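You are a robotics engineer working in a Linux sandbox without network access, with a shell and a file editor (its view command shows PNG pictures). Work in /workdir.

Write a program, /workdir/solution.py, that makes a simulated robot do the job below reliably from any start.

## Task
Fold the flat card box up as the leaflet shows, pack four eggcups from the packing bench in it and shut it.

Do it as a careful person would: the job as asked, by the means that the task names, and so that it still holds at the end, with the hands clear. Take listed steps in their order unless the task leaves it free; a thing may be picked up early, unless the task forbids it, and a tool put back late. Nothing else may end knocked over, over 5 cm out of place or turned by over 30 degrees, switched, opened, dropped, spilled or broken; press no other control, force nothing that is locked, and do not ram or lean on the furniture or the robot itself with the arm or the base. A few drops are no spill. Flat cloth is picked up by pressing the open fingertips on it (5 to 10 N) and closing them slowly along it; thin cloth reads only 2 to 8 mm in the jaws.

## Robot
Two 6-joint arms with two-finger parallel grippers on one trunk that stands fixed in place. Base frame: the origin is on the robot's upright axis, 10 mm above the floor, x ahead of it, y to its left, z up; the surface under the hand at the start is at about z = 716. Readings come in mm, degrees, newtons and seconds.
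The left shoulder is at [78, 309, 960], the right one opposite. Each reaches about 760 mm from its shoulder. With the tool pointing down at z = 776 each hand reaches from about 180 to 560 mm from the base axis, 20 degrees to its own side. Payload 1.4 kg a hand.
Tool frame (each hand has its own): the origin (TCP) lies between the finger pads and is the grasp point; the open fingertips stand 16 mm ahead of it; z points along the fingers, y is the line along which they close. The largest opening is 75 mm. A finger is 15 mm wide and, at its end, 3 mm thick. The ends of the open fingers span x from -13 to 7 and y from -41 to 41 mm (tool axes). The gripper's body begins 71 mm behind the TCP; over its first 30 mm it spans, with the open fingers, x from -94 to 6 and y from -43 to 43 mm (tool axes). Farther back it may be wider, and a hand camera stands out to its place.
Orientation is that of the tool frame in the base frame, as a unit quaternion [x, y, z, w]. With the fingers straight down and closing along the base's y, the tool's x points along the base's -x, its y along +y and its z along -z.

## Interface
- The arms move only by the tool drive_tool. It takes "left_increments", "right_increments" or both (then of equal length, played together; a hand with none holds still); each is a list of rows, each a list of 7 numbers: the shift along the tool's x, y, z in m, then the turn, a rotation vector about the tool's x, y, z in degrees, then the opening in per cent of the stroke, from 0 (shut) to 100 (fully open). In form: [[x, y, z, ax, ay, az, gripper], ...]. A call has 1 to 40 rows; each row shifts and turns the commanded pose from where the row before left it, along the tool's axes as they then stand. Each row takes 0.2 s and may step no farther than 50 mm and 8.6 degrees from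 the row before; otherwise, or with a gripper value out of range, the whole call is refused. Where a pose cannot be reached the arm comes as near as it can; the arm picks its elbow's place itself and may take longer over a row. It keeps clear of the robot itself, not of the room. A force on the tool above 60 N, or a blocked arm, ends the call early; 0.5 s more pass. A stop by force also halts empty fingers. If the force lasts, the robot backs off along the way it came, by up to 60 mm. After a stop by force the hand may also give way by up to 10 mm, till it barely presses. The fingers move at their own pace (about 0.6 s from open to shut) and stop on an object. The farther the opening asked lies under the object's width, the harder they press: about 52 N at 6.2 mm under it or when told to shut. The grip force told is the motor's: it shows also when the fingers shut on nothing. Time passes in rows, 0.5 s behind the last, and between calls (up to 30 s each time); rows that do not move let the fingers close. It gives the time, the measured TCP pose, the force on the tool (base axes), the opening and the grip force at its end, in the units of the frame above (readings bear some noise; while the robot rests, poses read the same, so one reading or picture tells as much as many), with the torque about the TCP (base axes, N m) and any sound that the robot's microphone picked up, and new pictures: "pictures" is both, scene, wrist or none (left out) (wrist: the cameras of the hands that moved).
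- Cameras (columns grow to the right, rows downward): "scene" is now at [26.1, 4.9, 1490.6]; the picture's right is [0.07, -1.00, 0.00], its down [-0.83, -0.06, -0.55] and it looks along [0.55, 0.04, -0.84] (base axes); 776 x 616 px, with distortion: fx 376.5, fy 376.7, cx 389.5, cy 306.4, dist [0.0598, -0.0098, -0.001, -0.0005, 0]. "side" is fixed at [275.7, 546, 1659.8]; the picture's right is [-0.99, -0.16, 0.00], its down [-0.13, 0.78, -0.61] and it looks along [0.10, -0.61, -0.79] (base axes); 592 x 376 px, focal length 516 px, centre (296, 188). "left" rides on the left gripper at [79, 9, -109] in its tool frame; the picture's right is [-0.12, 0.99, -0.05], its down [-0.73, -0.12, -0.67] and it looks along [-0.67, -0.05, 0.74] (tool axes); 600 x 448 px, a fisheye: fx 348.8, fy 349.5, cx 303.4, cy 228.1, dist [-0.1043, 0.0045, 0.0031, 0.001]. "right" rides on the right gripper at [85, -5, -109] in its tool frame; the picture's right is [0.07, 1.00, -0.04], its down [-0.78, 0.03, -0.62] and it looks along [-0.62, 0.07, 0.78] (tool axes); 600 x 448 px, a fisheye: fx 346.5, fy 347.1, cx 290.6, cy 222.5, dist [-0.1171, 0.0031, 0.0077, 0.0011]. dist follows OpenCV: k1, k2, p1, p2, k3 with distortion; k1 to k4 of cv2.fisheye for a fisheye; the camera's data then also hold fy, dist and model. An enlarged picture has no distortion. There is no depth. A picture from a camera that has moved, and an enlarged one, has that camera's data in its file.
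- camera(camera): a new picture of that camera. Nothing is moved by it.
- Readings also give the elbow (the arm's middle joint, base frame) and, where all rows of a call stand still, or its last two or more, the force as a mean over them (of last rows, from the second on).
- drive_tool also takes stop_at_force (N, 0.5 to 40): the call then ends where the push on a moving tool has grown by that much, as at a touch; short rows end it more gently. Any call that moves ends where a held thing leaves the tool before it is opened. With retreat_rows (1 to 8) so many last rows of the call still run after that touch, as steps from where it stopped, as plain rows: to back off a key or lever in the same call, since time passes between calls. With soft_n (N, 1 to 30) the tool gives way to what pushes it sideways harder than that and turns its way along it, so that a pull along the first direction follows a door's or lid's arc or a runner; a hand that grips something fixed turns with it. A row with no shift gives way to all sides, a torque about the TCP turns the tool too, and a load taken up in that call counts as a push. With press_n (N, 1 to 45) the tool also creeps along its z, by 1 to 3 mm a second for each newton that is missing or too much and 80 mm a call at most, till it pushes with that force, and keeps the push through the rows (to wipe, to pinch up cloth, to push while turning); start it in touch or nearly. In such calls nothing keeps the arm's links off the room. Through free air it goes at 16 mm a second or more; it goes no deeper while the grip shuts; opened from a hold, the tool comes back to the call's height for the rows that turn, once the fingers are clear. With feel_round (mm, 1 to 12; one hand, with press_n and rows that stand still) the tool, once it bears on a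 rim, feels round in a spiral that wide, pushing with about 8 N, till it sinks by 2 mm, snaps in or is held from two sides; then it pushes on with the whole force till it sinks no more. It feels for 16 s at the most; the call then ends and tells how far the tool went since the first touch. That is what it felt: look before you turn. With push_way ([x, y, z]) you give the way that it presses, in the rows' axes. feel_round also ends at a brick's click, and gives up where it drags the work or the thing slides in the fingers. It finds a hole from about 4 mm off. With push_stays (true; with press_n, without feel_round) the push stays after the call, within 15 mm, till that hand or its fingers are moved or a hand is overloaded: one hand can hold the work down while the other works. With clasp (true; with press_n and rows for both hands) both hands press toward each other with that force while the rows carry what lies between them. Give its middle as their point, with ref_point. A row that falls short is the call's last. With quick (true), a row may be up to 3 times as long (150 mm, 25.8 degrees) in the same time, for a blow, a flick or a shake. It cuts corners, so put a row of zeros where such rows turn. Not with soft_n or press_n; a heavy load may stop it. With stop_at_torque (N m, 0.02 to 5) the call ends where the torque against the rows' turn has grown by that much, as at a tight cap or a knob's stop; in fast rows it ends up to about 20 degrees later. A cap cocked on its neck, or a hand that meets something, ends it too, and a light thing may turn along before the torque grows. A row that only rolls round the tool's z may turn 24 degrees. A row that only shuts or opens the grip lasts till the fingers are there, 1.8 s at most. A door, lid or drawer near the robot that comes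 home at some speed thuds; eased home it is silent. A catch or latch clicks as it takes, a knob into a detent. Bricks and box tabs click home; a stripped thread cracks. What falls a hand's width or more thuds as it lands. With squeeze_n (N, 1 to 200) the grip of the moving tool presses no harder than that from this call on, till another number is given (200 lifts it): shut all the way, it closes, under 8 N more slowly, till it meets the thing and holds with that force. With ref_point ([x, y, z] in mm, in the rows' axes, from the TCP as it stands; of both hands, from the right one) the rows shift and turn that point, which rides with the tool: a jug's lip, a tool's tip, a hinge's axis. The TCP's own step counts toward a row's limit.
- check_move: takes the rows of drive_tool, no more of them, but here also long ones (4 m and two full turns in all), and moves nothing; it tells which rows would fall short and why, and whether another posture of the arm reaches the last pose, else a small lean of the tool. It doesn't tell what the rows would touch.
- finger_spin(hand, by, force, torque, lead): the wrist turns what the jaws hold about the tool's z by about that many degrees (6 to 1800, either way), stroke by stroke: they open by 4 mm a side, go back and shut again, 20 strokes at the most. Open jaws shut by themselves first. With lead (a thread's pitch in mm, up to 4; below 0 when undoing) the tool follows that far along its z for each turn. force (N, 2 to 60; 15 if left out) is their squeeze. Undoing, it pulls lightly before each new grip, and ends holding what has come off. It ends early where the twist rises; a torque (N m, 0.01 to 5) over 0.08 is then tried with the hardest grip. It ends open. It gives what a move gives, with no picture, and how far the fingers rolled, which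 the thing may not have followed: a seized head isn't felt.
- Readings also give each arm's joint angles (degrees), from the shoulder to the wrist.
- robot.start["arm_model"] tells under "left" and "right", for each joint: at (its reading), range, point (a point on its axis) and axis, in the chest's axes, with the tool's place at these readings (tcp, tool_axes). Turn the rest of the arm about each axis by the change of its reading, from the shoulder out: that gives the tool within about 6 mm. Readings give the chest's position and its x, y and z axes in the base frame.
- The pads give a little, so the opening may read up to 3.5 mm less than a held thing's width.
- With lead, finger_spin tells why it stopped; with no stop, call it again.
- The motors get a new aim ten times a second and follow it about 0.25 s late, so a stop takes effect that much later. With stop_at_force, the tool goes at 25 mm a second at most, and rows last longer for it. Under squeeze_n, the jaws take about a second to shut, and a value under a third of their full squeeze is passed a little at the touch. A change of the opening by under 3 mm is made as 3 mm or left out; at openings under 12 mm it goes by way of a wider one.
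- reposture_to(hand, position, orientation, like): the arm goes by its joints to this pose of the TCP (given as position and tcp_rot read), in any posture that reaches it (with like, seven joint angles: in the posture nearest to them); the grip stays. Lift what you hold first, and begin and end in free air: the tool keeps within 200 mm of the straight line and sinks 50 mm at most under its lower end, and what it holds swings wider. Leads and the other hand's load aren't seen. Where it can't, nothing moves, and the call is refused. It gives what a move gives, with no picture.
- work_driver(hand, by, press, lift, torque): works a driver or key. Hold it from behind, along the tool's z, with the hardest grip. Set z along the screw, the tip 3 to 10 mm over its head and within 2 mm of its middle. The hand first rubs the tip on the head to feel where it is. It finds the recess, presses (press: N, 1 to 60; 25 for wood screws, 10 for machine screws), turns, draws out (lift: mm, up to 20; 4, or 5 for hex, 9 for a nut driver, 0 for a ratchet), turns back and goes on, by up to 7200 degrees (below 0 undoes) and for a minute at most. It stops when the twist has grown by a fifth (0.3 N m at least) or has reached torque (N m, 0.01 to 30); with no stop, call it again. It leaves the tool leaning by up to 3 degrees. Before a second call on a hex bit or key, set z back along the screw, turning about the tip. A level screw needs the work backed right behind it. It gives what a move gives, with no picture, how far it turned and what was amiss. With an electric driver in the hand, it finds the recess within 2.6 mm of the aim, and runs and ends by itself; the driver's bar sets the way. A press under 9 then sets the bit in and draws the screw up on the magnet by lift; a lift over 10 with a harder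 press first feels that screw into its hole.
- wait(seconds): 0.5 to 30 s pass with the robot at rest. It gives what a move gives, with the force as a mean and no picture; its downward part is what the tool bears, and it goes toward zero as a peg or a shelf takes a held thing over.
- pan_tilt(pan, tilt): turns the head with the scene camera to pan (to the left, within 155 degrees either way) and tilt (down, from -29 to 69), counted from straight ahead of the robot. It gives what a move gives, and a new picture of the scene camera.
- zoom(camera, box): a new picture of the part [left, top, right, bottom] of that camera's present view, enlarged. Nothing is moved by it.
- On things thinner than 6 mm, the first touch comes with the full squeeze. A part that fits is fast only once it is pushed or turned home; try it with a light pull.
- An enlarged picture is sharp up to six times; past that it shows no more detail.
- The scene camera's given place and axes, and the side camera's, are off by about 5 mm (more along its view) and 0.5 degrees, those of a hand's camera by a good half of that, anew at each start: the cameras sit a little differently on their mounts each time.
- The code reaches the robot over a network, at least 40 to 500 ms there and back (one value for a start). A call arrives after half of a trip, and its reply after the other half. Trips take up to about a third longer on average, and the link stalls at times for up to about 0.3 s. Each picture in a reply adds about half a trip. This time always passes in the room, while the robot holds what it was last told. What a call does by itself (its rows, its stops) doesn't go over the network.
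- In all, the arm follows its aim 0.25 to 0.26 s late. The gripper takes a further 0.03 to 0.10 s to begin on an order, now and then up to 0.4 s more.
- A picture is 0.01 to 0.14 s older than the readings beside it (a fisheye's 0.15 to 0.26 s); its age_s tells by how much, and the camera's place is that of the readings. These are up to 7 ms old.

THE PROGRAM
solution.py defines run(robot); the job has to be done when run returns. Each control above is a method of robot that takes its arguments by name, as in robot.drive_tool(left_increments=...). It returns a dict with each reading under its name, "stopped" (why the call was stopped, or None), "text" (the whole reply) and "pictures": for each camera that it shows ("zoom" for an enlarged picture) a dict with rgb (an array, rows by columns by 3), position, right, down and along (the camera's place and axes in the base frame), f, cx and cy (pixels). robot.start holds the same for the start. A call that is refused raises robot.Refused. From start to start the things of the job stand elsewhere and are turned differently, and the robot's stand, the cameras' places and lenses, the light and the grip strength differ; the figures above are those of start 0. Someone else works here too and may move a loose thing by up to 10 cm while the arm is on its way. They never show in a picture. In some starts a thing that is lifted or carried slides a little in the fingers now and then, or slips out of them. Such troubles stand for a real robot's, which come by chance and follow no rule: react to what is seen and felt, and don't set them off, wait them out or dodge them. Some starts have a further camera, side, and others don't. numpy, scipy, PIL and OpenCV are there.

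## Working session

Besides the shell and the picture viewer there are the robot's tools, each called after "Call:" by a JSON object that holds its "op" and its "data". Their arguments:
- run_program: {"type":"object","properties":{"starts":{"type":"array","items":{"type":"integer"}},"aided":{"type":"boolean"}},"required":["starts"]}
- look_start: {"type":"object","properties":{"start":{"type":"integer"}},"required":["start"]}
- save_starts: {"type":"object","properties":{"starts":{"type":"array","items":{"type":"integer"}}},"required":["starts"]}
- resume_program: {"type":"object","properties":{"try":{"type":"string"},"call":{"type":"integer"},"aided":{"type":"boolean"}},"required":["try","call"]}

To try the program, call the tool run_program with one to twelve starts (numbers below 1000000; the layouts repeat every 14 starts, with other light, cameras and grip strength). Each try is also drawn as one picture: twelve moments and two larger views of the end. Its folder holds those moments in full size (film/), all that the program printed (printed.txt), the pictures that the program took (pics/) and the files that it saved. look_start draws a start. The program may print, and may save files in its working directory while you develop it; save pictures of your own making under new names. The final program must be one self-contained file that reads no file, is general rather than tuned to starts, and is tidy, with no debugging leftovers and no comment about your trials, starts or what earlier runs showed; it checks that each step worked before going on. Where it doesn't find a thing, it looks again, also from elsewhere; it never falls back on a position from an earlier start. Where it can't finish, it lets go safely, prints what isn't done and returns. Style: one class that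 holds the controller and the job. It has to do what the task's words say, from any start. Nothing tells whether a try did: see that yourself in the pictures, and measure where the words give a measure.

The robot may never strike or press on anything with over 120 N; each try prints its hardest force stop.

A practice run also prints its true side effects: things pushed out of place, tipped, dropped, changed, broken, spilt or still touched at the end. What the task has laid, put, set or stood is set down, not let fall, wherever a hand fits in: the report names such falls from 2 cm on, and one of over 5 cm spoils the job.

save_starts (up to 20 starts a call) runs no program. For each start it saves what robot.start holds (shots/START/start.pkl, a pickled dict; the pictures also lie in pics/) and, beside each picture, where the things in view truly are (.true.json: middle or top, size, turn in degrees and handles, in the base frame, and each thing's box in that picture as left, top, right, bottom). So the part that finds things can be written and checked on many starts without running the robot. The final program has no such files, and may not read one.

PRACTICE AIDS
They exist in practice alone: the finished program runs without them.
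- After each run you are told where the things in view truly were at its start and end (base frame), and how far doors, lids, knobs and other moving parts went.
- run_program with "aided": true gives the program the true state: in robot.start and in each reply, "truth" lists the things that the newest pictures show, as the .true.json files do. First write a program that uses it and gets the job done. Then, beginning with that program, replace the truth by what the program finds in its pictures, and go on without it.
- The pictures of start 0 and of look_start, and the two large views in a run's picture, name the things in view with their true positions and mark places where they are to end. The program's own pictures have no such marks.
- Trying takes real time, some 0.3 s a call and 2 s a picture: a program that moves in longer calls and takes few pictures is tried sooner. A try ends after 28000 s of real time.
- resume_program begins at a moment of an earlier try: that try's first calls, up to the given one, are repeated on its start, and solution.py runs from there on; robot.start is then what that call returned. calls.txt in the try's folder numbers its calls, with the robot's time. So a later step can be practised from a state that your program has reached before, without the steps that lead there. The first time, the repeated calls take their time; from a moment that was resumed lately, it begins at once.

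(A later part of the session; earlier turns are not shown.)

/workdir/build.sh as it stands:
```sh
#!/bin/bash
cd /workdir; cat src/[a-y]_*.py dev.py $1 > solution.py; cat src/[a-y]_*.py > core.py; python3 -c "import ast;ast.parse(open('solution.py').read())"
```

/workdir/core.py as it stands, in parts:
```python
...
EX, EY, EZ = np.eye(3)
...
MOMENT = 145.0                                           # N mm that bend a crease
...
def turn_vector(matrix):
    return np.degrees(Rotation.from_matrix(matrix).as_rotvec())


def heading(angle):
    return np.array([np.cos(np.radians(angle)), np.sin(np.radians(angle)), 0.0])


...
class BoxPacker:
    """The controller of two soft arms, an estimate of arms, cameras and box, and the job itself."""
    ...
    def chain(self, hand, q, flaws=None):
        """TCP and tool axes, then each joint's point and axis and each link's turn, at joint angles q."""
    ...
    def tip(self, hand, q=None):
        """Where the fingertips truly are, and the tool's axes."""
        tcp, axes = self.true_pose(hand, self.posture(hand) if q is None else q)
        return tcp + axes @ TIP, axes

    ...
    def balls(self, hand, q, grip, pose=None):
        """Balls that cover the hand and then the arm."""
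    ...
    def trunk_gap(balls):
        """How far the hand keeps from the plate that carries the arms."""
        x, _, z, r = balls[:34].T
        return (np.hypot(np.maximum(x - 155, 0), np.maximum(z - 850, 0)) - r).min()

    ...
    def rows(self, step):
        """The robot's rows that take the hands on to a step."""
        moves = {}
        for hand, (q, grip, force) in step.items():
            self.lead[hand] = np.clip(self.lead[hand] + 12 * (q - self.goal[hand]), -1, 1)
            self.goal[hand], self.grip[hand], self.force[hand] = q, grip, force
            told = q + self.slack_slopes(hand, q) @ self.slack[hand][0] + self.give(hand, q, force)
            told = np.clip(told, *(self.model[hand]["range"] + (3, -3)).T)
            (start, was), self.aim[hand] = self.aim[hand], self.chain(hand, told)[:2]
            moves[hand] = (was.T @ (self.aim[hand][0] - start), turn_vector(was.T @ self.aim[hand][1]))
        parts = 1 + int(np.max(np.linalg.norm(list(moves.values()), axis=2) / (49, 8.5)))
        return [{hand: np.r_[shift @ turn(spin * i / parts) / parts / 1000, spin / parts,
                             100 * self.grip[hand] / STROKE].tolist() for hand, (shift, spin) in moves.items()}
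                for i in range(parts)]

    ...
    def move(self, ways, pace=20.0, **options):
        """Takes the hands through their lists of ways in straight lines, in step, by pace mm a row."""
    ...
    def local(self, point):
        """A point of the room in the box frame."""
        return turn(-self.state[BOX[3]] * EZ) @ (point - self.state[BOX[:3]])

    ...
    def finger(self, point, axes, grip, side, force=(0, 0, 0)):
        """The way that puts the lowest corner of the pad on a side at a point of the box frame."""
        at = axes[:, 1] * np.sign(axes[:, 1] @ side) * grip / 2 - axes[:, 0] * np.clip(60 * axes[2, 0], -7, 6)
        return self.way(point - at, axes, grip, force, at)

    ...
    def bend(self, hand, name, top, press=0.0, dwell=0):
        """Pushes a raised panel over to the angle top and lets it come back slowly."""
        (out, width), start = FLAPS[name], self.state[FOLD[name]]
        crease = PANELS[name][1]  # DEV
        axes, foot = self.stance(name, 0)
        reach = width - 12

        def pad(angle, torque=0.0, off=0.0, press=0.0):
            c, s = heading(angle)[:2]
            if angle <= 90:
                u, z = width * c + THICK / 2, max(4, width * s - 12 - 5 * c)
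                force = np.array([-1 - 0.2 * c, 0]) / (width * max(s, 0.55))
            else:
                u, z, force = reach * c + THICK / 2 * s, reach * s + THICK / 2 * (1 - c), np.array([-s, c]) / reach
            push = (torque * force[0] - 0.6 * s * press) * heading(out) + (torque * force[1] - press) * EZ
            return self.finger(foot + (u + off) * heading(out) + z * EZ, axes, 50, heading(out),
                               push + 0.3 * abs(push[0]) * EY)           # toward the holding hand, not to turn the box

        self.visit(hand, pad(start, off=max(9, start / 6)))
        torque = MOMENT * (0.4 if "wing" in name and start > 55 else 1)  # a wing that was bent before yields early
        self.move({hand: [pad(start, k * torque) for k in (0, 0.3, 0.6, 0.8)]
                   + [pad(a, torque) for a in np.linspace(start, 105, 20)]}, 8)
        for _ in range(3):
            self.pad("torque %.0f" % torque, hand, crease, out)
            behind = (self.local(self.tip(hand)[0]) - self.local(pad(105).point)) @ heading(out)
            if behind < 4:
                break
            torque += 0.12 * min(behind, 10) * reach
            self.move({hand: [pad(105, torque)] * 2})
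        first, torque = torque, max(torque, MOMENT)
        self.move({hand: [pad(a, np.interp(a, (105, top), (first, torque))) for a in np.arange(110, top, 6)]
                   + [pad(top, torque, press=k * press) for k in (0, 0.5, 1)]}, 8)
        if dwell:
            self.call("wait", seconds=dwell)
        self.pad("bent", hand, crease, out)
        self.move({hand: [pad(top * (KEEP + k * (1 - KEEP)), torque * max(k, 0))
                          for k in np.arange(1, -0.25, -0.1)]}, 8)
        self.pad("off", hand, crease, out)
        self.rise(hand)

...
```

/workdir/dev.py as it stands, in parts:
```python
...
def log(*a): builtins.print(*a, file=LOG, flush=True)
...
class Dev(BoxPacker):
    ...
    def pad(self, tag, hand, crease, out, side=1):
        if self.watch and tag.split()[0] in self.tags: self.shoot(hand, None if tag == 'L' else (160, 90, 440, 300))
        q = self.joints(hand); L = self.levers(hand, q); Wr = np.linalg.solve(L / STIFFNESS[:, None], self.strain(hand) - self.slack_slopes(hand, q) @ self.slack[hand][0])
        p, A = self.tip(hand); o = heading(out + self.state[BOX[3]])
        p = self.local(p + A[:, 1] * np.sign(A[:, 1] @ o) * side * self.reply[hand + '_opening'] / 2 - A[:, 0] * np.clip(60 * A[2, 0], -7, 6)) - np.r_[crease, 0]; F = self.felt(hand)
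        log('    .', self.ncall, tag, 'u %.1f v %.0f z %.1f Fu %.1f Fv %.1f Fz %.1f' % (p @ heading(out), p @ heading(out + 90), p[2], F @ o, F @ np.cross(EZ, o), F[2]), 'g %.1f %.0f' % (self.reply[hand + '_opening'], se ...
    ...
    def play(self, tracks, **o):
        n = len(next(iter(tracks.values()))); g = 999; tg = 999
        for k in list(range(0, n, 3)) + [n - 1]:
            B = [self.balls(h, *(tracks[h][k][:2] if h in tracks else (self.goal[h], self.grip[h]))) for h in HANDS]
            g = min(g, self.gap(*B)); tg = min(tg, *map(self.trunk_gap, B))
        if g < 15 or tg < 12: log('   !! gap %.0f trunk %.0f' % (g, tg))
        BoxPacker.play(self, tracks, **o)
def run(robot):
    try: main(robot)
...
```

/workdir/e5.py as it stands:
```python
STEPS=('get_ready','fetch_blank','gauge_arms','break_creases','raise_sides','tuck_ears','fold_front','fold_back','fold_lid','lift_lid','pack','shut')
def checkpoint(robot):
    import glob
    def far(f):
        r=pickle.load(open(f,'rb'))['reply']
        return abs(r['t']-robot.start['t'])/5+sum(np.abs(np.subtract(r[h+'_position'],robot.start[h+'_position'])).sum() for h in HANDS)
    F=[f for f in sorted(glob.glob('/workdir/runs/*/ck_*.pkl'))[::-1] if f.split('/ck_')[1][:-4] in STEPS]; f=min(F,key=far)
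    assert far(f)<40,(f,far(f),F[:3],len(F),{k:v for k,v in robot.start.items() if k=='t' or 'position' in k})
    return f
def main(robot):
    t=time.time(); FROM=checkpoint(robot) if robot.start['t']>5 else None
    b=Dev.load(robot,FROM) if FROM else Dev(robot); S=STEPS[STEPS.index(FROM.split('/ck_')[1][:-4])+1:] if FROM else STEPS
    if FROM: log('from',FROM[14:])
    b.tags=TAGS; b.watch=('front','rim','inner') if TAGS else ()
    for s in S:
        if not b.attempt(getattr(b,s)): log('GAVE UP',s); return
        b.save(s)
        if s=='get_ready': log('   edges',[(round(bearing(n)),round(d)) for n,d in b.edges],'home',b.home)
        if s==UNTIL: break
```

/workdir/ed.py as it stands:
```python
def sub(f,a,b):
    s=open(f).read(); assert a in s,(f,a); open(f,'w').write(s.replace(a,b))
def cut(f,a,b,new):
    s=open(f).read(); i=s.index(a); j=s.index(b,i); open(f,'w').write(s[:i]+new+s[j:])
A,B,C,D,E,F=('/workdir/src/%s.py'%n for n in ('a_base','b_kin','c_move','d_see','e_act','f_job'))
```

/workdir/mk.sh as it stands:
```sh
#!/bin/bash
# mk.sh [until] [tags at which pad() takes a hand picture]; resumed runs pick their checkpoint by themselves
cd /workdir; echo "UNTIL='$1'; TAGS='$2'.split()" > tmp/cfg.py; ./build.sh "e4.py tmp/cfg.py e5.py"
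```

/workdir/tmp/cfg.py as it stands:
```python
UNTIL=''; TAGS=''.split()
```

```bash
cd /workdir; cat > tmp/x1.py <<'E'
from ed import *
sub(E, """        reach = width - 12

""", """        reach, more, wing = width - 12, np.zeros(3), name.endswith(" wing")

""")
sub(E, """            return self.finger(foot + (u + off) * heading(out) + z * EZ, axes, 50, heading(out),
                               push + 0.3 * abs(push[0]) * EY)           # toward the holding hand, not to turn the box
""", """            push += more * torque / MOMENT
            return self.finger(foot + (u + off) * heading(out) + z * EZ, axes, 50, heading(out),
                               push + 0.3 * abs(push[0]) * EY)           # toward the holding hand, not to turn the box

        def lag(angle):
            return self.local(pad(angle).point) - self.local(self.tip(hand)[0])

        def moment(angle):
            return MOMENT * min(1, (angle - start) / 60 if wing else 1)  # a wing that was bent before yields early
""")
sub(E, """        torque = MOMENT * (0.4 if "wing" in name and start > 55 else 1)  # a wing that was bent before yields early
""", """        torque, guided = moment(105), 152 if wing else 110
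""")
sub(E, """            behind = (self.local(self.tip(hand)[0]) - self.local(pad(105).point)) @ heading(out)
""", """            behind = -lag(105) @ heading(out)
""")
sub(E, """        first, torque = torque, max(torque, MOMENT)
        self.move({hand: [pad(a, np.interp(a, (105, top), (first, torque))) for a in np.arange(110, top, 6)]
""", """        for angle in range(110, guided, 6):                              # a finger that falls behind slides down a wing
            more += 0.09 * np.clip(lag(angle - 6), -10, 10) * (1, 0, 1)
            torque = max(torque, moment(angle))
            self.move({hand: [pad(angle, torque)]})
            self.pad("g %d more %.1f %.1f" % (angle, *more[::2]), hand, crease, out)
        self.move({hand: [pad(a, torque) for a in range(guided, top, 6)]
""")
sub(C, """            (start, was), self.aim[hand] = self.aim[hand], self.chain(hand, told)[:2]
            moves[hand] = (was.T @ (self.aim[hand][0] - start), turn_vector(was.T @ self.aim[hand][1]))
""", """            (start, was), (tcp, axes) = self.aim[hand], self.chain(hand, told)[:2]
            near = max(0, 12 - self.trunk_gap(self.balls(hand, told, grip)))  # the robot takes no aim near its trunk
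            self.near = max(near, getattr(self, "near", 0))  # DEV
            self.aim[hand] = tcp + near * EX, axes
            moves[hand] = (was.T @ (self.aim[hand][0] - start), turn_vector(was.T @ axes))
""")
s=open('dev.py').read()
s=s.replace("        BoxPacker.play(self, tracks, **o)\ndef run","        self.near = 0; BoxPacker.play(self, tracks, **o)\n        if self.near > 1: log('   near %.0f' % self.near, [f.name for f in traceback.extract_stack() if f.name not in ('play', 'move', 'visit', 'swing', 'rise', 'both')][-1])\ndef run")
open('dev.py','w').write(s)
E
./py tmp/x1.py; ./mk.sh; ./py feas.py 398,-5,0 368,-25,1; ./mk.sh fold_lid
```

```text
398.0 -5.0 0.0 prise:AIM24 prise:-1t prise:AIM12 view:AIM26 view:AIM25 hold:1x
368.0 -25.0 1.0 prise:-5t prise:AIM-0 prise:AIM28 prise:AIM26 prise:AIM24 prise:-5t prise:AIM3 tuck:AIM25 hold:1x
```

Call:
{"op": "resume_program", "data": {"try": "114_start237", "call": 527, "aided": true}}

```text
start 237: the program ran to its end; ended at 1466 s after 73 calls; force stops 0; side effects: cup box lid is still touched; picture: runs/128_start237/film.png
truly, at the start (base frame, mm): flat card box middle [487.0, -184.0, 732.0], turned -170.0 degrees; eggcup middle [511.0, 118.0, 747.0], turned 149.0 degrees; flat card box inside top [487.0, -185.0, 733.0], turned -170.0 degrees; eggcup middle [407.0, 168.0, 747.0], turned 98.0 degrees; eggcup middle [422.0, 57.0, 747.0], turned 38.0 degrees; eggcup middle [669.0, 100.0, 747.0], turned -159.0 degrees; flat card box right front ear middle [362.0, -92.0, 732.0], turned to -0.0 degrees (shut 90.0, open 0.0); flat card box right side middle [381.0, -203.0, 732.0], turned to 0.0 degrees (shut 90.0, open 0.0); flat card box front wall middle [467.0, -73.0, 732.0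], turned to -0.0 degrees (shut 90.0, open 0.0); flat card box wall top middle [462.0, -45.0, 732.0], turned to -0.0 degrees (shut 90.0, open 0.0); flat card box inner wall middle [457.0, -17.0, 732.0], turned to -0.0 degrees (shut 90.0, open 0.0); flat card box right back ear middle [401.0, -313.0, 732.0], turned to 0.0 degrees (shut 90.0, open 0.0); flat card box left front ear middle [572.0, -54.0, 732.0], turned to -0.0 degrees (shut 90.0, open 0.0); flat card box back wall middle [507.0, -294.0, 732.0], turned to -0.0 degrees (shut 90.0, open 0.0); flat card box left side middle [592.0, -165.0, 732.0], turned to -0.0 degrees (shut 90.0, open 0.0); flat card box left back ear middle [612.0, -275.0, 732.0], turned to 0.0 degrees (shut 90.0, open 0.0)
truly, at the end (base frame, mm): flat card box middle [434.0, -12.0, 743.0], turned -179.0 degrees; eggcup middle [641.0, 68.0, 747.0], turned -129.0 degrees; flat card box inside top [435.0, -14.0, 744.0], turned -179.0 degrees; eggcup middle [643.0, 229.0, 747.0], turned 165.0 degrees; eggcup middle [642.0, 143.0, 747.0], turned 52.0 degrees; eggcup middle [661.0, 344.0, 747.0], turned 113.0 degrees; flat card box lid middle [437.0, -231.0, 732.0], turned to 0.0 degrees (shut 90.0, open 0.0); flat card box back wall middle [436.0, -124.0, 732.0], turned to 7.1 degrees (shut 90.0, open 0.0); flat card box right lid wing middle [362.0, -235.0, 752.0], turned to 95.0 degrees (shut 90.0, open 0.0); flat card box left lid wing middle [513.0, -233.0, 752.0], turned to 95.0 degrees (shut 90.0, open 0.0); flat card box right back ear middle [382.0, -100.0, 758.0], turned to 86.7 degrees (shut 90.0, open 0.0); flat card box left back ear middle [489.0, -99.0, 758.0], turned to 85.3 degrees (shut 90.0, open 0.0); flat card box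 lid flap middle [439.0, -323.0, 749.0], turned to 56.8 degrees (shut 90.0, open 0.0); flat card box right side middle [353.0, -16.0, 768.0], turned to 89.5 degrees (shut 90.0, open 0.0); flat card box left side middle [516.0, -14.0, 768.0], turned to 89.1 degrees (shut 90.0, open 0.0); flat card box inner wall middle [433.0, 64.0, 778.0], turned to 92.2 degrees (shut 90.0, open 0.0)
truly, parts that move: flat card box right front ear turns from 90 (shut) to 0 (open) degrees: -0 at the start, -69.9 to 147.2 on the way, 89.6 at the end; flat card box right side turns from 90 (shut) to 0 (open) degrees: 0 at the start, 0 to 158.2 on the way, 89.5 at the end; flat card box front wall turns from 90 (shut) to 0 (open) degrees: -0 at the start, -0.1 to 90.6 on the way, 89.4 at the end; flat card box wall top turns from 90 (shut) to 0 (open) degrees: -0 at the start, -0.2 to 88.6 on the way, 87 at the end; flat card box inner wall turns from 90 (shut) to 0 (open) degrees: -0 at the start, -0 to 124.7 on the way, 92.2 at the end; flat card box right back ear turns from 90 (shut) to 0 (open) degrees: 0 at the start, -69.8 to 152.9 on the way, 86.7 at the end; flat card box left front ear turns from 90 (shut) to 0 (open) degrees: -0 at the start, -27.9 to 147.7 on the way, 89.6 at the end; flat card box back wall turns from 90 (shut) to 0 (open) degrees: -0 at the start, -1.2 to 79.9 on the way, 7.1 at the end
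```

```bash
cd /workdir; cat > wl.sh <<'E'
#!/bin/bash
awk -v r=$2 'r||/checkpoint fold_back/{f=1} /checkpoint fold_lid/{f=0} f' $1/log.txt | grep -E '^    \. |PRINT|GAVE|Error' | sed -E 's/ Fu.*(FW=[0-9.?]+).*(NW=[0-9.?]+)/ \1 \2/; s/ v \S+//' | cut -c1-170 | head -${3:-24}
E
chmod +x wl.sh; ./wl.sh runs/128_start237 1
```

```text
    . 538 torque 145 u -3.6 z 32.0 FW=97.1 NW=20.6
    . 539 g 110 more -0.2 -0.1 u -8.0 z 31.2 FW=105.5 NW=20.6
    . 540 g 116 more -0.2 -0.2 u -13.0 z 29.2 FW=115.6 NW=20.6
    . 541 g 122 more -0.0 -0.3 u -16.1 z 27.7 FW=122.8 NW=20.6
    . 542 g 128 more 0.1 -0.4 u -20.5 z 24.8 FW=132.5 NW=20.6
    . 543 g 134 more 0.5 -0.3 u -22.1 z 23.7 FW=135.8 NW=20.6
    . 544 g 140 more 0.7 -0.3 u -23.7 z 22.1 FW=140.4 NW=20.6
    . 545 g 146 more 0.9 -0.4 u -25.4 z 20.0 FW=144.9 NW=20.6
    . 547 bent u -30.5 z 6.9 FW=172.0 NW=20.6
    . 548 off u 11.8 z 27.8 FW=95.1 NW=20.6
    . 565 torque 145 u -5.4 z 31.9 FW=95.0 NW=109.2
    . 566 g 110 more 0.0 -0.1 u -9.3 z 30.5 FW=95.0 NW=115.8
    . 567 g 116 more -0.1 -0.2 u -13.1 z 28.7 FW=95.0 NW=123.1
    . 568 g 122 more -0.2 -0.2 u -15.2 z 27.5 FW=95.0 NW=127.5
    . 569 g 128 more -0.3 -0.3 u -18.2 z 25.5 FW=95.0 NW=133.5
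    . 570 g 134 more -0.4 -0.3 u -20.3 z 23.4 FW=95.0 NW=138.2
    . 571 g 140 more -0.4 -0.2 u -23.0 z 20.8 FW=95.0 NW=145.0
    . 572 g 146 more -0.5 -0.2 u -24.3 z 19.0 FW=95.0 NW=149.0
    . 574 bent u -29.7 z 6.9 FW=95.0 NW=172.0
    . 575 off u 11.1 z 28.4 FW=95.0 NW=95.0
    . 592 torque 145 u -12.3 z 28.9 FW=95.0 NW=95.0
    . 593 bent u -12.3 z 28.9 FW=95.0 NW=95.0
    . 594 off u 27.0 z 14.6 FW=95.0 NW=95.0
```

```bash
cd /workdir; ./mk.sh
```

```text
(no output)
```

Call:
{"op": "run_program", "data": {"starts": [303,305,259,312,313,314,315,316,317,319], "aided": true}}

```text
start 303: the program ran to its end; ended at 1958 s after 742 calls; force stops 0; side effects: none; picture: runs/129_start303/film.png
truly, at the start (base frame, mm): flat card box middle [366.0, -256.0, 732.0], turned -177.0 degrees; eggcup middle [470.0, 59.0, 748.0], turned 102.0 degrees; flat card box inside top [366.0, -257.0, 734.0], turned -177.0 degrees; eggcup middle [374.0, 110.0, 748.0], turned 97.0 degrees; eggcup middle [466.0, 178.0, 748.0], turned 179.0 degrees; eggcup middle [345.0, 48.0, 748.0], turned -1.0 degrees; flat card box right front ear middle [254.0, -149.0, 732.0], turned to -0.0 degrees (shut 90.0, open 0.0); flat card box front wall middle [361.0, -144.0, 732.0], turned to -0.0 degrees (shut 90.0, open 0.0); flat card box wall top middle [359.0, -115.0, 732.0], turned to -0.0 degrees (shut 90.0, open 0.0); flat card box inner wall middle [358.0, -86.0, 732.0], turned to -0.0 degrees (shut 90.0, open 0.0); flat card box right side middle [259.0, -261.0, 732.0], turned to -0.0 degrees (shut 90.0, open 0.0); flat card box left front ear middle [468.0, -138.0, 732.0], turned to -0.0 degrees (shut 90.0, open 0.0); flat card box left side middle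 [473.0, -250.0, 732.0], turned to -0.0 degrees (shut 90.0, open 0.0); flat card box right back ear middle [265.0, -373.0, 732.0], turned to 0.0 degrees (shut 90.0, open 0.0); flat card box back wall middle [372.0, -368.0, 732.0], turned to -0.0 degrees (shut 90.0, open 0.0); flat card box left back ear middle [479.0, -362.0, 732.0], turned to 0.0 degrees (shut 90.0, open 0.0)
truly, at the end (base frame, mm): flat card box middle [401.0, -5.0, 732.0], turned 179.0 degrees; eggcup middle [441.0, 25.0, 751.0], turned 135.0 degrees; flat card box inside top [401.0, -6.0, 734.0], turned 179.0 degrees; eggcup middle [367.0, -42.0, 751.0], turned -96.0 degrees; eggcup middle [439.0, -44.0, 751.0], turned 127.0 degrees; eggcup middle [371.0, 25.0, 751.0], turned 61.0 degrees; paperweight middle [348.0, 741.0, 777.0], turned -1.0 degrees; folded green t-shirt middle [301.0, 755.0, 760.0]; folded green t-shirt middle [307.0, 750.0, 740.0]
truly, parts that move: flat card box right front ear turns from 90 (shut) to 0 (open) degrees: -0 at the start, -69.8 to 148.6 on the way, 89.6 at the end; flat card box front wall turns from 90 (shut) to 0 (open) degrees: -0 at the start, -0.1 to 90.6 on the way, 89.5 at the end; flat card box wall top turns from 90 (shut) to 0 (open) degrees: -0 at the start, -0.2 to 81 on the way, 79.7 at the end; flat card box inner wall turns from 90 (shut) to 0 (open) degrees: -0 at the start, -0 to 125.5 on the way, 99.3 at the end; flat card box right side turns from 90 (shut) to 0 (open) degrees: -0 at the start, -0 to 158.2 on the way, 89.7 at the end; flat card box left front ear turns from 90 (shut) to 0 (open) degrees: -0 at the start, -27.9 to 150.7 on the way, 89.6 at the end; flat card box left side turns from 90 (shut) to 0 (open) degrees: -0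 at the start, -0 to 146.2 on the way, 88.7 at the end; flat card box right back ear turns from 90 (shut) to 0 (open) degrees: 0 at the start, -69.7 to 146.5 on the way, 89.7 at the end

start 305: the program ran to its end; ended at 1584 s after 633 calls; force stops 0; side effects: none; picture: runs/129_start305/film.png
truly, at the start (base frame, mm): flat card box middle [537.0, -54.0, 730.0], turned 161.0 degrees; eggcup middle [539.0, 188.0, 746.0], turned 175.0 degrees; flat card box inside top [536.0, -56.0, 731.0], turned 161.0 degrees; eggcup middle [382.0, 289.0, 746.0], turned 95.0 degrees; eggcup middle [337.0, 107.0, 746.0], turned 27.0 degrees; eggcup middle [458.0, 208.0, 746.0], turned 155.0 degrees; flat card box right back ear middle [400.0, -126.0, 730.0], turned to 0.0 degrees (shut 90.0, open 0.0); flat card box right side middle [435.0, -20.0, 730.0], turned to -0.0 degrees (shut 90.0, open 0.0); flat card box right lid wing middle [374.0, -234.0, 730.0], turned to 0.0 degrees (shut 90.0, open 0.0); flat card box back wall middle [501.0, -161.0, 730.0], turned to -0.0 degrees (shut 90.0, open 0.0); flat card box right front ear middle [472.0, 87.0, 730.0], turned to -0.0 degrees (shut 90.0, open 0.0); flat card box lid middle [466.0, -262.0, 730.0], turned to 0.0 degrees (shut 90.0, open 0.0); flat card box inner wall middle [591.0, 106.0, 730.0], turned to -0.0 degrees (shut 90.0, open 0.0); flat card box front wall middle [573.0, 52.0, 730.0], turned to -0.0 degrees (shut 90.0, open 0.0); flat card box lid flap middle [433.0, -359.0, 730.0], turned to 0.0 degrees (shut 90.0, open 0.0); flat card box wall top middle [582.0, 79.0, 730.0], turned to -0.0 degrees (shut 90.0, open 0.0)
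truly, at the end (base frame, mm): flat card box middle [376.0, 5.0, 730.0], turned 179.0 degrees; eggcup middle [416.0, -30.0, 749.0], turned -167.0 degrees; flat card box inside top [376.0, 3.0, 731.0], turned 179.0 degrees; eggcup middle [414.0, 37.0, 749.0], turned -172.0 degrees; eggcup middle [340.0, -30.0, 749.0], turned 98.0 degrees; eggcup middle [342.0, 37.0, 749.0], turned 88.0 degrees; folded green t-shirt middle [386.0, 804.0, 758.0]; folded green t-shirt middle [395.0, 803.0, 738.0]; paperweight middle [431.0, 823.0, 774.0], turned 39.0 degrees
truly, parts that move: flat card box right back ear turns from 90 (shut) to 0 (open) degrees: 0 at the start, -39.5 to 153.5 on the way, 89.5 at the end; flat card box right side turns from 90 (shut) to 0 (open) degrees: -0 at the start, -0 to 149.6 on the way, 90.4 at the end; flat card box right lid wing turns from 90 (shut) to 0 (open) degrees: 0 at the start, 0 to 172 on the way, 93.7 at the end; flat card box back wall turns from 90 (shut) to 0 (open) degrees: -0 at the start, -1 to 90.5 on the way, 87.7 at the end; flat card box right front ear turns from 90 (shut) to 0 (open) degrees: -0 at the start, -39.6 to 146.3 on the way, 89.6 at the end; flat card box lid turns from 90 (shut) to 0 (open) degrees: 0 at the start, -2.2 to 94.7 on the way, 94.6 at the end; flat card box inner wall turns from 90 (shut) to 0 (open) degrees: -0 at the start, -0 to 125.1 on the way, 98.2 at the end; flat card box front wall turns from 90 (shut) to 0 (open) degrees: -0 at the start, -0.1 to 90.6 on the way, 89.5 at the end

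start 259: the program ran to its end; ended at 1829 s after 743 calls; force stops 0; side effects: none; picture: runs/129_start259/film.png
truly, at the start (base frame, mm): flat card box middle [410.0, -264.0, 732.0], turned -178.0 degrees; eggcup middle [476.0, -15.0, 748.0], turned 152.0 degrees; flat card box inside top [410.0, -265.0, 733.0], turned -178.0 degrees; eggcup middle [283.0, -34.0, 748.0], turned 6.0 degrees; eggcup middle [377.0, 135.0, 748.0], turned 31.0 degrees; eggcup middle [589.0, 118.0, 748.0], turned -136.0 degrees; flat card box right front ear middle [299.0, -156.0, 732.0], turned to -0.0 degrees (shut 90.0, open 0.0); flat card box front wall middle [405.0, -151.0, 732.0], turned to -0.0 degrees (shut 90.0, open 0.0); flat card box wall top middle [404.0, -122.0, 732.0], turned to -0.0 degrees (shut 90.0, open 0.0); flat card box inner wall middle [403.0, -94.0, 732.0], turned to -0.0 degrees (shut 90.0, open 0.0); flat card box right side middle [303.0, -268.0, 732.0], turned to -0.0 degrees (shut 90.0, open 0.0); flat card box left front ear middle [512.0, -147.0, 732.0], turned to -0.0 degrees (shut 90.0, open 0.0); flat card box right back ear middle [308.0, -380.0, 732.0], turned to 0.0 degrees (shut 90.0, open 0.0); flat card box left side middle [517.0, -259.0, 732.0], turned to -0.0 degrees (shut 90.0, open 0.0); flat card box back wall middle [415.0, -376.0, 732.0], turned to -0.0 degrees (shut 90.0, open 0.0); paperweight middle [295.0, 743.0, 777.0], turned 3.0 degrees
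truly, at the end (base frame, mm): flat card box middle [400.0, -5.0, 732.0], turned -180.0 degrees; eggcup middle [365.0, -44.0, 751.0], turned -178.0 degrees; flat card box inside top [400.0, -6.0, 733.0], turned -180.0 degrees; eggcup middle [368.0, 22.0, 751.0], turned 137.0 degrees; eggcup middle [438.0, -43.0, 751.0], turned -122.0 degrees; paperweight middle [295.0, 743.0, 777.0], turned 3.0 degrees; folded green t-shirt middle [248.0, 757.0, 759.0]; folded green t-shirt middle [254.0, 752.0, 740.0]; saucer middle [523.0, 752.0, 743.0], turned 12.0 degrees
truly, parts that move: flat card box right front ear turns from 90 (shut) to 0 (open) degrees: -0 at the start, -69.5 to 148.4 on the way, 89.6 at the end; flat card box front wall turns from 90 (shut) to 0 (open) degrees: -0 at the start, -0.2 to 90.6 on the way, 89.4 at the end; flat card box wall top turns from 90 (shut) to 0 (open) degrees: -0 at the start, -0.5 to 89.1 on the way, 87.4 at the end; flat card box inner wall turns from 90 (shut) to 0 (open) degrees: -0 at the start, -0 to 127 on the way, 91.8 at the end; flat card box right side turns from 90 (shut) to 0 (open) degrees: -0 at the start, -0 to 158.2 on the way, 89.7 at the end; flat card box left front ear turns from 90 (shut) to 0 (open) degrees: -0 at the start, -27.9 to 152.4 on the way, 89.6 at the end; flat card box right back ear turns from 90 (shut) to 0 (open) degrees: 0 at the start, -69.5 to 146.6 on the way, 89.5 at the end; flat card box left side turns from 90 (shut) to 0 (open) degrees: -0 at the start, -0 to 146.7 on the way, 89.9 at the end

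start 312: the program ran to its end; ended at 1619 s after 637 calls; force stops 0; side effects: none; picture: runs/129_start312/film.png
truly, at the start (base frame, mm): flat card box middle [351.0, -161.0, 718.0], turned 171.0 degrees; eggcup middle [532.0, 34.0, 735.0], turned -174.0 degrees; flat card box inside top [351.0, -163.0, 720.0], turned 171.0 degrees; eggcup middle [316.0, 134.0, 735.0], turned 69.0 degrees; eggcup middle [448.0, 103.0, 735.0], turned 138.0 degrees; eggcup middle [262.0, 31.0, 735.0], turned -32.0 degrees; flat card box back wall middle [334.0, -272.0, 718.0], turned to -0.0 degrees (shut 90.0, open 0.0); flat card box left side middle [457.0, -178.0, 718.0], turned to -0.0 degrees (shut 90.0, open 0.0); flat card box right side middle [245.0, -144.0, 718.0], turned to -0.0 degrees (shut 90.0, open 0.0); flat card box front wall middle [369.0, -50.0, 718.0], turned to -0.0 degrees (shut 90.0, open 0.0); flat card box left back ear middle [440.0, -288.0, 718.0], turned to 0.0 degrees (shut 90.0, open 0.0); flat card box right back ear middle [228.0, -255.0, 718.0], turned to 0.0 degrees (shut 90.0, open 0.0); flat card box wall top middle [373.0, -22.0, 718.0], turned to -0.0 degrees (shut 90.0, open 0.0); flat card box left front ear middle [474.0, -66.0, 718.0], turned to -0.0 degrees (shut 90.0, open 0.0); flat card box right front ear middle [263.0, -33.0, 718.0], turned to -0.0 degrees (shut 90.0, open 0.0); flat card box inner wall middle [377.0, 7.0, 718.0], turned to -0.0 degrees (shut 90.0, open 0.0)
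truly, at the end (base frame, mm): flat card box middle [395.0, -3.0, 718.0], turned 180.0 degrees; eggcup middle [432.0, 31.0, 738.0], turned -141.0 degrees; flat card box inside top [395.0, -5.0, 720.0], turned 180.0 degrees; eggcup middle [364.0, 28.0, 738.0], turned 102.0 degrees; eggcup middle [363.0, -38.0, 738.0], turned 12.0 degrees; paperweight middle [307.0, 731.0, 763.0], turned -19.0 degrees; folded green t-shirt middle [267.0, 758.0, 746.0]; folded green t-shirt middle [271.0, 751.0, 726.0]; saucer middle [519.0, 743.0, 729.0], turned -32.0 degrees
truly, parts that move: flat card box back wall turns from 90 (shut) to 0 (open) degrees: -0 at the start, -1.1 to 90.5 on the way, 87.7 at the end; flat card box left side turns from 90 (shut) to 0 (open) degrees: -0 at the start, -0 to 154.6 on the way, 89.1 at the end; flat card box right side turns from 90 (shut) to 0 (open) degrees: -0 at the start, -0 to 157.9 on the way, 89.7 at the end; flat card box front wall turns from 90 (shut) to 0 (open) degrees: -0 at the start, -0.1 to 90.6 on the way, 89.5 at the end; flat card box left back ear turns from 90 (shut) to 0 (open) degrees: 0 at the start, -58.1 to 144.7 on the way, 89.5 at the end; flat card box right back ear turns from 90 (shut) to 0 (open) degrees: 0 at the start, -68.4 to 145.3 on the way, 89.5 at the end; flat card box wall top turns from 90 (shut) to 0 (open) degrees: -0 at the start, -0 to 86.5 on the way, 85 at the end; flat card box left front ear turns from 90 (shut) to 0 (open) degrees: -0 at the start, -54.6 to 146.2 on the way, 89.6 at the end

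start 313: the program ran to its end; ended at 1873 s after 634 calls; force stops 0; side effects: none; picture: runs/129_start313/film.png
truly, at the start (base frame, mm): flat card box middle [358.0, -174.0, 717.0], turned -148.0 degrees; eggcup middle [311.0, 59.0, 733.0], turned -15.0 degrees; flat card box inside top [359.0, -175.0, 718.0], turned -148.0 degrees; eggcup middle [422.0, 51.0, 733.0], turned 126.0 degrees; eggcup middle [281.0, 148.0, 733.0], turned 67.0 degrees; eggcup middle [370.0, 160.0, 733.0], turned -125.0 degrees; flat card box left side middle [449.0, -117.0, 717.0], turned to -0.0 degrees (shut 90.0, open 0.0); flat card box front wall middle [299.0, -78.0, 717.0], turned to -0.0 degrees (shut 90.0, open 0.0); flat card box wall top middle [284.0, -54.0, 717.0], turned to -0.0 degrees (shut 90.0, open 0.0); flat card box left front ear middle [390.0, -22.0, 717.0], turned to -0.0 degrees (shut 90.0, open 0.0); flat card box right side middle [267.0, -230.0, 717.0], turned to 0.0 degrees (shut 90.0, open 0.0); flat card box back wall middle [417.0, -269.0, 717.0], turned to -0.0 degrees (shut 90.0, open 0.0); flat card box inner wall middle [269.0, -29.0, 717.0], turned to -0.0 degrees (shut 90.0, open 0.0); flat card box left back ear middle [508.0, -212.0, 717.0], turned to 0.0 degrees (shut 90.0, open 0.0); flat card box right front ear middle [208.0, -134.0, 717.0], turned to -0.0 degrees (shut 90.0, open 0.0); flat card box right back ear middle [326.0, -325.0, 717.0], turned to 0.0 degrees (shut 90.0, open 0.0)
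truly, at the end (base frame, mm): flat card box middle [385.0, -7.0, 717.0], turned 179.0 degrees; eggcup middle [422.0, -42.0, 736.0], turned 172.0 degrees; flat card box inside top [385.0, -8.0, 718.0], turned 179.0 degrees; eggcup middle [424.0, 23.0, 736.0], turned -79.0 degrees; eggcup middle [348.0, -45.0, 736.0], turned 30.0 degrees; eggcup middle [349.0, 24.0, 736.0], turned 137.0 degrees; folded green t-shirt middle [143.0, 785.0, 745.0]; folded green t-shirt middle [151.0, 783.0, 725.0]; saucer middle [428.0, 740.0, 728.0], turned 53.0 degrees
truly, parts that move: flat card box left side turns from 90 (shut) to 0 (open) degrees: -0 at the start, -0 to 146.8 on the way, 88.9 at the end; flat card box front wall turns from 90 (shut) to 0 (open) degrees: -0 at the start, -0.1 to 90.6 on the way, 89.5 at the end; flat card box wall top turns from 90 (shut) to 0 (open) degrees: -0 at the start, -0.2 to 81.6 on the way, 80.1 at the end; flat card box left front ear turns from 90 (shut) to 0 (open) degrees: -0 at the start, -28 to 153.3 on the way, 89.6 at the end; flat card box right side turns from 90 (shut) to 0 (open) degrees: 0 at the start, 0 to 158 on the way, 89.7 at the end; flat card box back wall turns from 90 (shut) to 0 (open) degrees: -0 at the start, -0.8 to 90.5 on the way, 88 at the end; flat card box inner wall turns from 90 (shut) to 0 (open) degrees: -0 at the start, -0 to 125.9 on the way, 99 at the end; flat card box left back ear turns from 90 (shut) to 0 (open) degrees: 0 at the start, -28 to 158.8 on the way, 90.2 at the end

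start 314: the program ran to its end; ended at 1545 s after 624 calls; force stops 0; side effects: none; picture: runs/129_start314/film.png
truly, at the start (base frame, mm): flat card box middle [439.0, -276.0, 720.0], turned -158.0 degrees; eggcup middle [508.0, -35.0, 735.0], turned 118.0 degrees; flat card box inside top [439.0, -278.0, 722.0], turned -158.0 degrees; eggcup middle [390.0, 91.0, 735.0], turned 72.0 degrees; eggcup middle [507.0, 83.0, 735.0], turned -160.0 degrees; eggcup middle [368.0, -44.0, 735.0], turned -20.0 degrees; flat card box right side middle [339.0, -317.0, 720.0], turned to -0.0 degrees (shut 90.0, open 0.0); flat card box right front ear middle [297.0, -213.0, 720.0], turned to -0.0 degrees (shut 90.0, open 0.0); flat card box right back ear middle [382.0, -420.0, 720.0], turned to 0.0 degrees (shut 90.0, open 0.0); flat card box front wall middle [396.0, -172.0, 720.0], turned to -0.0 degrees (shut 90.0, open 0.0); flat card box wall top middle [385.0, -146.0, 720.0], turned to -0.0 degrees (shut 90.0, open 0.0); flat card box back wall middle [481.0, -380.0, 720.0], turned to -0.0 degrees (shut 90.0, open 0.0); flat card box inner wall middle [374.0, -119.0, 720.0], turned to -0.0 degrees (shut 90.0, open 0.0); flat card box left side middle [538.0, -235.0, 720.0], turned to -0.0 degrees (shut 90.0, open 0.0); flat card box left front ear middle [495.0, -131.0, 720.0], turned to -0.0 degrees (shut 90.0, open 0.0); flat card box right lid wing middle [434.0, -519.0, 720.0], turned to 0.0 degrees (shut 90.0, open 0.0)
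truly, at the end (base frame, mm): flat card box middle [384.0, -2.0, 720.0], turned -180.0 degrees; eggcup middle [425.0, 29.0, 738.0], turned 148.0 degrees; flat card box inside top [384.0, -3.0, 722.0], turned -180.0 degrees; eggcup middle [355.0, -39.0, 738.0], turned -131.0 degrees; eggcup middle [425.0, -43.0, 738.0], turned 104.0 degrees; eggcup middle [356.0, 27.0, 738.0], turned 41.0 degrees; paperweight middle [355.0, 709.0, 765.0], turned -6.0 degrees; folded green t-shirt middle [309.0, 727.0, 748.0]; folded green t-shirt middle [315.0, 721.0, 728.0]
truly, parts that move: flat card box right side turns from 90 (shut) to 0 (open) degrees: -0 at the start, -0 to 158.6 on the way, 89.7 at the end; flat card box right front ear turns from 90 (shut) to 0 (open) degrees: -0 at the start, -71.3 to 148.2 on the way, 89.6 at the end; flat card box right back ear turns from 90 (shut) to 0 (open) degrees: 0 at the start, -71.2 to 147.6 on the way, 89.6 at the end; flat card box front wall turns from 90 (shut) to 0 (open) degrees: -0 at the start, -0.1 to 90.6 on the way, 89.5 at the end; flat card box wall top turns from 90 (shut) to 0 (open) degrees: -0 at the start, -0 to 86 on the way, 84.4 at the end; flat card box back wall turns from 90 (shut) to 0 (open) degrees: -0 at the start, -1 to 90.5 on the way, 87.7 at the end; flat card box inner wall turns from 90 (shut) to 0 (open) degrees: -0 at the start, -0 to 126.2 on the way, 94.7 at the end; flat card box left side turns from 90 (shut) to 0 (open) degrees: -0 at the start, -0 to 154.6 on the way, 89.8 at the end

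start 315: the program ran to its end; ended at 1815 s after 623 calls; force stops 0; side effects: none; picture: runs/129_start315/film.png
truly, at the start (base frame, mm): flat card box middle [410.0, -264.0, 732.0], turned -178.0 degrees; eggcup middle [476.0, -15.0, 748.0], turned 152.0 degrees; flat card box inside top [410.0, -265.0, 733.0], turned -178.0 degrees; eggcup middle [283.0, -34.0, 748.0], turned 6.0 degrees; eggcup middle [377.0, 135.0, 748.0], turned 31.0 degrees; eggcup middle [589.0, 118.0, 748.0], turned -136.0 degrees; flat card box right front ear middle [299.0, -156.0, 732.0], turned to -0.0 degrees (shut 90.0, open 0.0); flat card box front wall middle [405.0, -151.0, 732.0], turned to -0.0 degrees (shut 90.0, open 0.0); flat card box wall top middle [404.0, -122.0, 732.0], turned to -0.0 degrees (shut 90.0, open 0.0); flat card box inner wall middle [403.0, -94.0, 732.0], turned to -0.0 degrees (shut 90.0, open 0.0); flat card box right side middle [303.0, -268.0, 732.0], turned to -0.0 degrees (shut 90.0, open 0.0); paperweight middle [295.0, 743.0, 777.0], turned 3.0 degrees; flat card box left front ear middle [512.0, -147.0, 732.0], turned to -0.0 degrees (shut 90.0, open 0.0); flat card box right back ear middle [308.0, -380.0, 732.0], turned to 0.0 degrees (shut 90.0, open 0.0); flat card box left side middle [517.0, -259.0, 732.0], turned to -0.0 degrees (shut 90.0, open 0.0); folded green t-shirt middle [248.0, 757.0, 759.0]
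truly, at the end (base frame, mm): flat card box middle [399.0, -6.0, 732.0], turned 179.0 degrees; eggcup middle [366.0, -45.0, 751.0], turned -177.0 degrees; flat card box inside top [399.0, -8.0, 733.0], turned 179.0 degrees; eggcup middle [435.0, 22.0, 751.0], turned 62.0 degrees; eggcup middle [367.0, 23.0, 751.0], turned 82.0 degrees; eggcup middle [434.0, -47.0, 751.0], turned -121.0 degrees; paperweight middle [295.0, 743.0, 777.0], turned 3.0 degrees; folded green t-shirt middle [248.0, 757.0, 759.0]; folded green t-shirt middle [254.0, 752.0, 740.0]; saucer middle [523.0, 752.0, 743.0], turned 12.0 degrees
truly, parts that move: flat card box right front ear turns from 90 (shut) to 0 (open) degrees: -0 at the start, -71.7 to 146.3 on the way, 89.6 at the end; flat card box front wall turns from 90 (shut) to 0 (open) degrees: -0 at the start, -0.1 to 90.6 on the way, 89.4 at the end; flat card box wall top turns from 90 (shut) to 0 (open) degrees: -0 at the start, -0.5 to 88.7 on the way, 87.2 at the end; flat card box inner wall turns from 90 (shut) to 0 (open) degrees: -0 at the start, -0 to 128.9 on the way, 92 at the end; flat card box right side turns from 90 (shut) to 0 (open) degrees: -0 at the start, -0 to 158.8 on the way, 89.7 at the end; flat card box left front ear turns from 90 (shut) to 0 (open) degrees: -0 at the start, -28.9 to 147.5 on the way, 89.6 at the end; flat card box right back ear turns from 90 (shut) to 0 (open) degrees: 0 at the start, -71.7 to 146.3 on the way, 89.5 at the end; flat card box left side turns from 90 (shut) to 0 (open) degrees: -0 at the start, -0 to 147 on the way, 89.1 at the end

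start 316: the program ran to its end; ended at 1701 s after 649 calls; force stops 0; side effects: none; picture: runs/129_start316/film.png
truly, at the start (base frame, mm): flat card box middle [409.0, -245.0, 728.0], turned 153.0 degrees; eggcup middle [378.0, 153.0, 743.0], turned 60.0 degrees; flat card box inside top [409.0, -247.0, 729.0], turned 153.0 degrees; eggcup middle [514.0, 126.0, 743.0], turned -157.0 degrees; eggcup middle [514.0, 28.0, 743.0], turned 123.0 degrees; eggcup middle [370.0, -7.0, 743.0], turned -33.0 degrees; flat card box right side middle [314.0, -197.0, 728.0], turned to -0.0 degrees (shut 90.0, open 0.0); flat card box right back ear middle [264.0, -297.0, 728.0], turned to 0.0 degrees (shut 90.0, open 0.0); flat card box right front ear middle [364.0, -97.0, 728.0], turned to -0.0 degrees (shut 90.0, open 0.0); flat card box back wall middle [359.0, -346.0, 728.0], turned to -0.0 degrees (shut 90.0, open 0.0); flat card box front wall middle [460.0, -145.0, 728.0], turned to -0.0 degrees (shut 90.0, open 0.0); flat card box wall top middle [473.0, -119.0, 728.0], turned to -0.0 degrees (shut 90.0, open 0.0); flat card box left side middle [505.0, -293.0, 728.0], turned to -0.0 degrees (shut 90.0, open 0.0); flat card box inner wall middle [486.0, -94.0, 728.0], turned to -0.0 degrees (shut 90.0, open 0.0); flat card box right lid wing middle [223.0, -400.0, 728.0], turned to 0.0 degrees (shut 90.0, open 0.0); flat card box left back ear middle [455.0, -393.0, 728.0], turned to 0.0 degrees (shut 90.0, open 0.0)
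truly, at the end (base frame, mm): flat card box middle [397.0, -2.0, 728.0], turned -179.0 degrees; eggcup middle [364.0, -40.0, 746.0], turned -141.0 degrees; flat card box inside top [397.0, -3.0, 729.0], turned -179.0 degrees; eggcup middle [436.0, 30.0, 746.0], turned 155.0 degrees; eggcup middle [438.0, -41.0, 746.0], turned 90.0 degrees; eggcup middle [364.0, 26.0, 746.0], turned 44.0 degrees; folded green t-shirt middle [347.0, 727.0, 756.0]; paperweight middle [395.0, 716.0, 772.0], turned 2.0 degrees; folded green t-shirt middle [354.0, 722.0, 736.0]
truly, parts that move: flat card box right side turns from 90 (shut) to 0 (open) degrees: -0 at the start, -0 to 159.1 on the way, 89.7 at the end; flat card box right back ear turns from 90 (shut) to 0 (open) degrees: 0 at the start, -72.7 to 145.1 on the way, 89.5 at the end; flat card box right front ear turns from 90 (shut) to 0 (open) degrees: -0 at the start, -72.7 to 147 on the way, 89.6 at the end; flat card box back wall turns from 90 (shut) to 0 (open) degrees: -0 at the start, -0.5 to 90.5 on the way, 87.7 at the end; flat card box front wall turns from 90 (shut) to 0 (open) degrees: -0 at the start, -0.1 to 90.6 on the way, 89.5 at the end; flat card box wall top turns from 90 (shut) to 0 (open) degrees: -0 at the start, -0.4 to 82.4 on the way, 80.8 at the end; flat card box left side turns from 90 (shut) to 0 (open) degrees: -0 at the start, -0 to 150.1 on the way, 89.8 at the end; flat card box inner wall turns from 90 (shut) to 0 (open) degrees: -0 at the start, -0 to 129.8 on the way, 98.3 at the end

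start 317: the program ran to its end; ended at 1890 s after 707 calls; force stops 0; side effects: none; picture: runs/129_start317/film.png
truly, at the start (base frame, mm): flat card box middle [367.0, -256.0, 732.0], turned -177.0 degrees; eggcup middle [470.0, 59.0, 748.0], turned 102.0 degrees; flat card box inside top [367.0, -257.0, 734.0], turned -177.0 degrees; eggcup middle [374.0, 110.0, 748.0], turned 97.0 degrees; eggcup middle [466.0, 178.0, 748.0], turned 179.0 degrees; eggcup middle [345.0, 48.0, 748.0], turned -1.0 degrees; flat card box wall top middle [359.0, -115.0, 732.0], turned to -0.0 degrees (shut 90.0, open 0.0); flat card box right front ear middle [254.0, -149.0, 732.0], turned to -0.0 degrees (shut 90.0, open 0.0); flat card box inner wall middle [358.0, -86.0, 732.0], turned to -0.0 degrees (shut 90.0, open 0.0); flat card box front wall middle [361.0, -143.0, 732.0], turned to -0.0 degrees (shut 90.0, open 0.0); flat card box right side middle [259.0, -261.0, 732.0], turned to -0.0 degrees (shut 90.0, open 0.0); flat card box left front ear middle [468.0, -138.0, 732.0], turned to -0.0 degrees (shut 90.0, open 0.0); flat card box left side middle [474.0, -250.0, 732.0], turned to -0.0 degrees (shut 90.0, open 0.0); flat card box right back ear middle [265.0, -373.0, 732.0], turned to 0.0 degrees (shut 90.0, open 0.0); flat card box back wall middle [372.0, -368.0, 732.0], turned to -0.0 degrees (shut 90.0, open 0.0); paperweight middle [347.0, 741.0, 777.0], turned -1.0 degrees
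truly, at the end (base frame, mm): flat card box middle [398.0, -6.0, 732.0], turned 178.0 degrees; eggcup middle [440.0, 24.0, 751.0], turned 133.0 degrees; flat card box inside top [398.0, -7.0, 734.0], turned 178.0 degrees; eggcup middle [438.0, -44.0, 751.0], turned -166.0 degrees; eggcup middle [364.0, -43.0, 751.0], turned 129.0 degrees; eggcup middle [366.0, 26.0, 751.0], turned 45.0 degrees; paperweight middle [347.0, 741.0, 777.0], turned -1.0 degrees; folded green t-shirt middle [301.0, 755.0, 760.0]; folded green t-shirt middle [307.0, 750.0, 740.0]
truly, parts that move: flat card box wall top turns from 90 (shut) to 0 (open) degrees: -0 at the start, -0.6 to 88.6 on the way, 87.1 at the end; flat card box right front ear turns from 90 (shut) to 0 (open) degrees: -0 at the start, -72.3 to 145.6 on the way, 89.6 at the end; flat card box inner wall turns from 90 (shut) to 0 (open) degrees: -0 at the start, -0 to 126 on the way, 92.1 at the end; flat card box front wall turns from 90 (shut) to 0 (open) degrees: -0 at the start, -0.1 to 90.6 on the way, 89.4 at the end; flat card box right side turns from 90 (shut) to 0 (open) degrees: -0 at the start, -0 to 158.9 on the way, 89.5 at the end; flat card box left front ear turns from 90 (shut) to 0 (open) degrees: -0 at the start, -60 to 144.1 on the way, 89.6 at the end; flat card box left side turns from 90 (shut) to 0 (open) degrees: -0 at the start, -0 to 156.3 on the way, 89 at the end; flat card box right back ear turns from 90 (shut) to 0 (open) degrees: 0 at the start, -72.2 to 145.2 on the way, 89.6 at the end

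start 319: the program ran to its end; ended at 1577 s after 632 calls; force stops 0; side effects: none; picture: runs/129_start319/film.png
truly, at the start (base frame, mm): flat card box middle [537.0, -54.0, 730.0], turned 161.0 degrees; eggcup middle [539.0, 188.0, 746.0], turned 175.0 degrees; flat card box inside top [536.0, -56.0, 731.0], turned 161.0 degrees; eggcup middle [382.0, 289.0, 746.0], turned 95.0 degrees; eggcup middle [337.0, 107.0, 746.0], turned 27.0 degrees; eggcup middle [458.0, 208.0, 746.0], turned 155.0 degrees; flat card box right back ear middle [400.0, -126.0, 730.0], turned to 0.0 degrees (shut 90.0, open 0.0); flat card box right side middle [435.0, -20.0, 730.0], turned to -0.0 degrees (shut 90.0, open 0.0); flat card box right lid wing middle [374.0, -234.0, 730.0], turned to 0.0 degrees (shut 90.0, open 0.0); flat card box back wall middle [501.0, -161.0, 730.0], turned to -0.0 degrees (shut 90.0, open 0.0); flat card box right front ear middle [472.0, 87.0, 730.0], turned to -0.0 degrees (shut 90.0, open 0.0); flat card box lid middle [466.0, -262.0, 730.0], turned to 0.0 degrees (shut 90.0, open 0.0); flat card box front wall middle [573.0, 52.0, 730.0], turned to -0.0 degrees (shut 90.0, open 0.0); flat card box lid flap middle [433.0, -359.0, 730.0], turned to 0.0 degrees (shut 90.0, open 0.0); flat card box left back ear middle [602.0, -194.0, 730.0], turned to 0.0 degrees (shut 90.0, open 0.0); flat card box wall top middle [582.0, 79.0, 730.0], turned to -0.0 degrees (shut 90.0, open 0.0)
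truly, at the end (base frame, mm): flat card box middle [408.0, 1.0, 730.0], turned 176.0 degrees; eggcup middle [444.0, -37.0, 749.0], turned -169.0 degrees; flat card box inside top [408.0, -1.0, 731.0], turned 176.0 degrees; eggcup middle [450.0, 30.0, 749.0], turned -172.0 degrees; eggcup middle [372.0, -32.0, 749.0], turned 96.0 degrees; eggcup middle [375.0, 36.0, 749.0], turned 57.0 degrees; folded green t-shirt middle [386.0, 804.0, 758.0]; folded green t-shirt middle [395.0, 803.0, 738.0]; paperweight middle [431.0, 823.0, 774.0], turned 39.0 degrees
truly, parts that move: flat card box right back ear turns from 90 (shut) to 0 (open) degrees: 0 at the start, -54.2 to 147.2 on the way, 89.6 at the end; flat card box right side turns from 90 (shut) to 0 (open) degrees: -0 at the start, -0 to 153.7 on the way, 89.5 at the end; flat card box right lid wing turns from 90 (shut) to 0 (open) degrees: 0 at the start, 0 to 172 on the way, 94.2 at the end; flat card box back wall turns from 90 (shut) to 0 (open) degrees: -0 at the start, -0.6 to 90.5 on the way, 89.5 at the end; flat card box right front ear turns from 90 (shut) to 0 (open) degrees: -0 at the start, -54.3 to 147.4 on the way, 89.6 at the end; flat card box lid turns from 90 (shut) to 0 (open) degrees: 0 at the start, -2.5 to 93 on the way, 93 at the end; flat card box front wall turns from 90 (shut) to 0 (open) degrees: -0 at the start, -0.2 to 90.6 on the way, 89.5 at the end; flat card box lid flap turns from 90 (shut) to 0 (open) degrees: 0 at the start, 0 to 115 on the way, 87.1 at the end
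```

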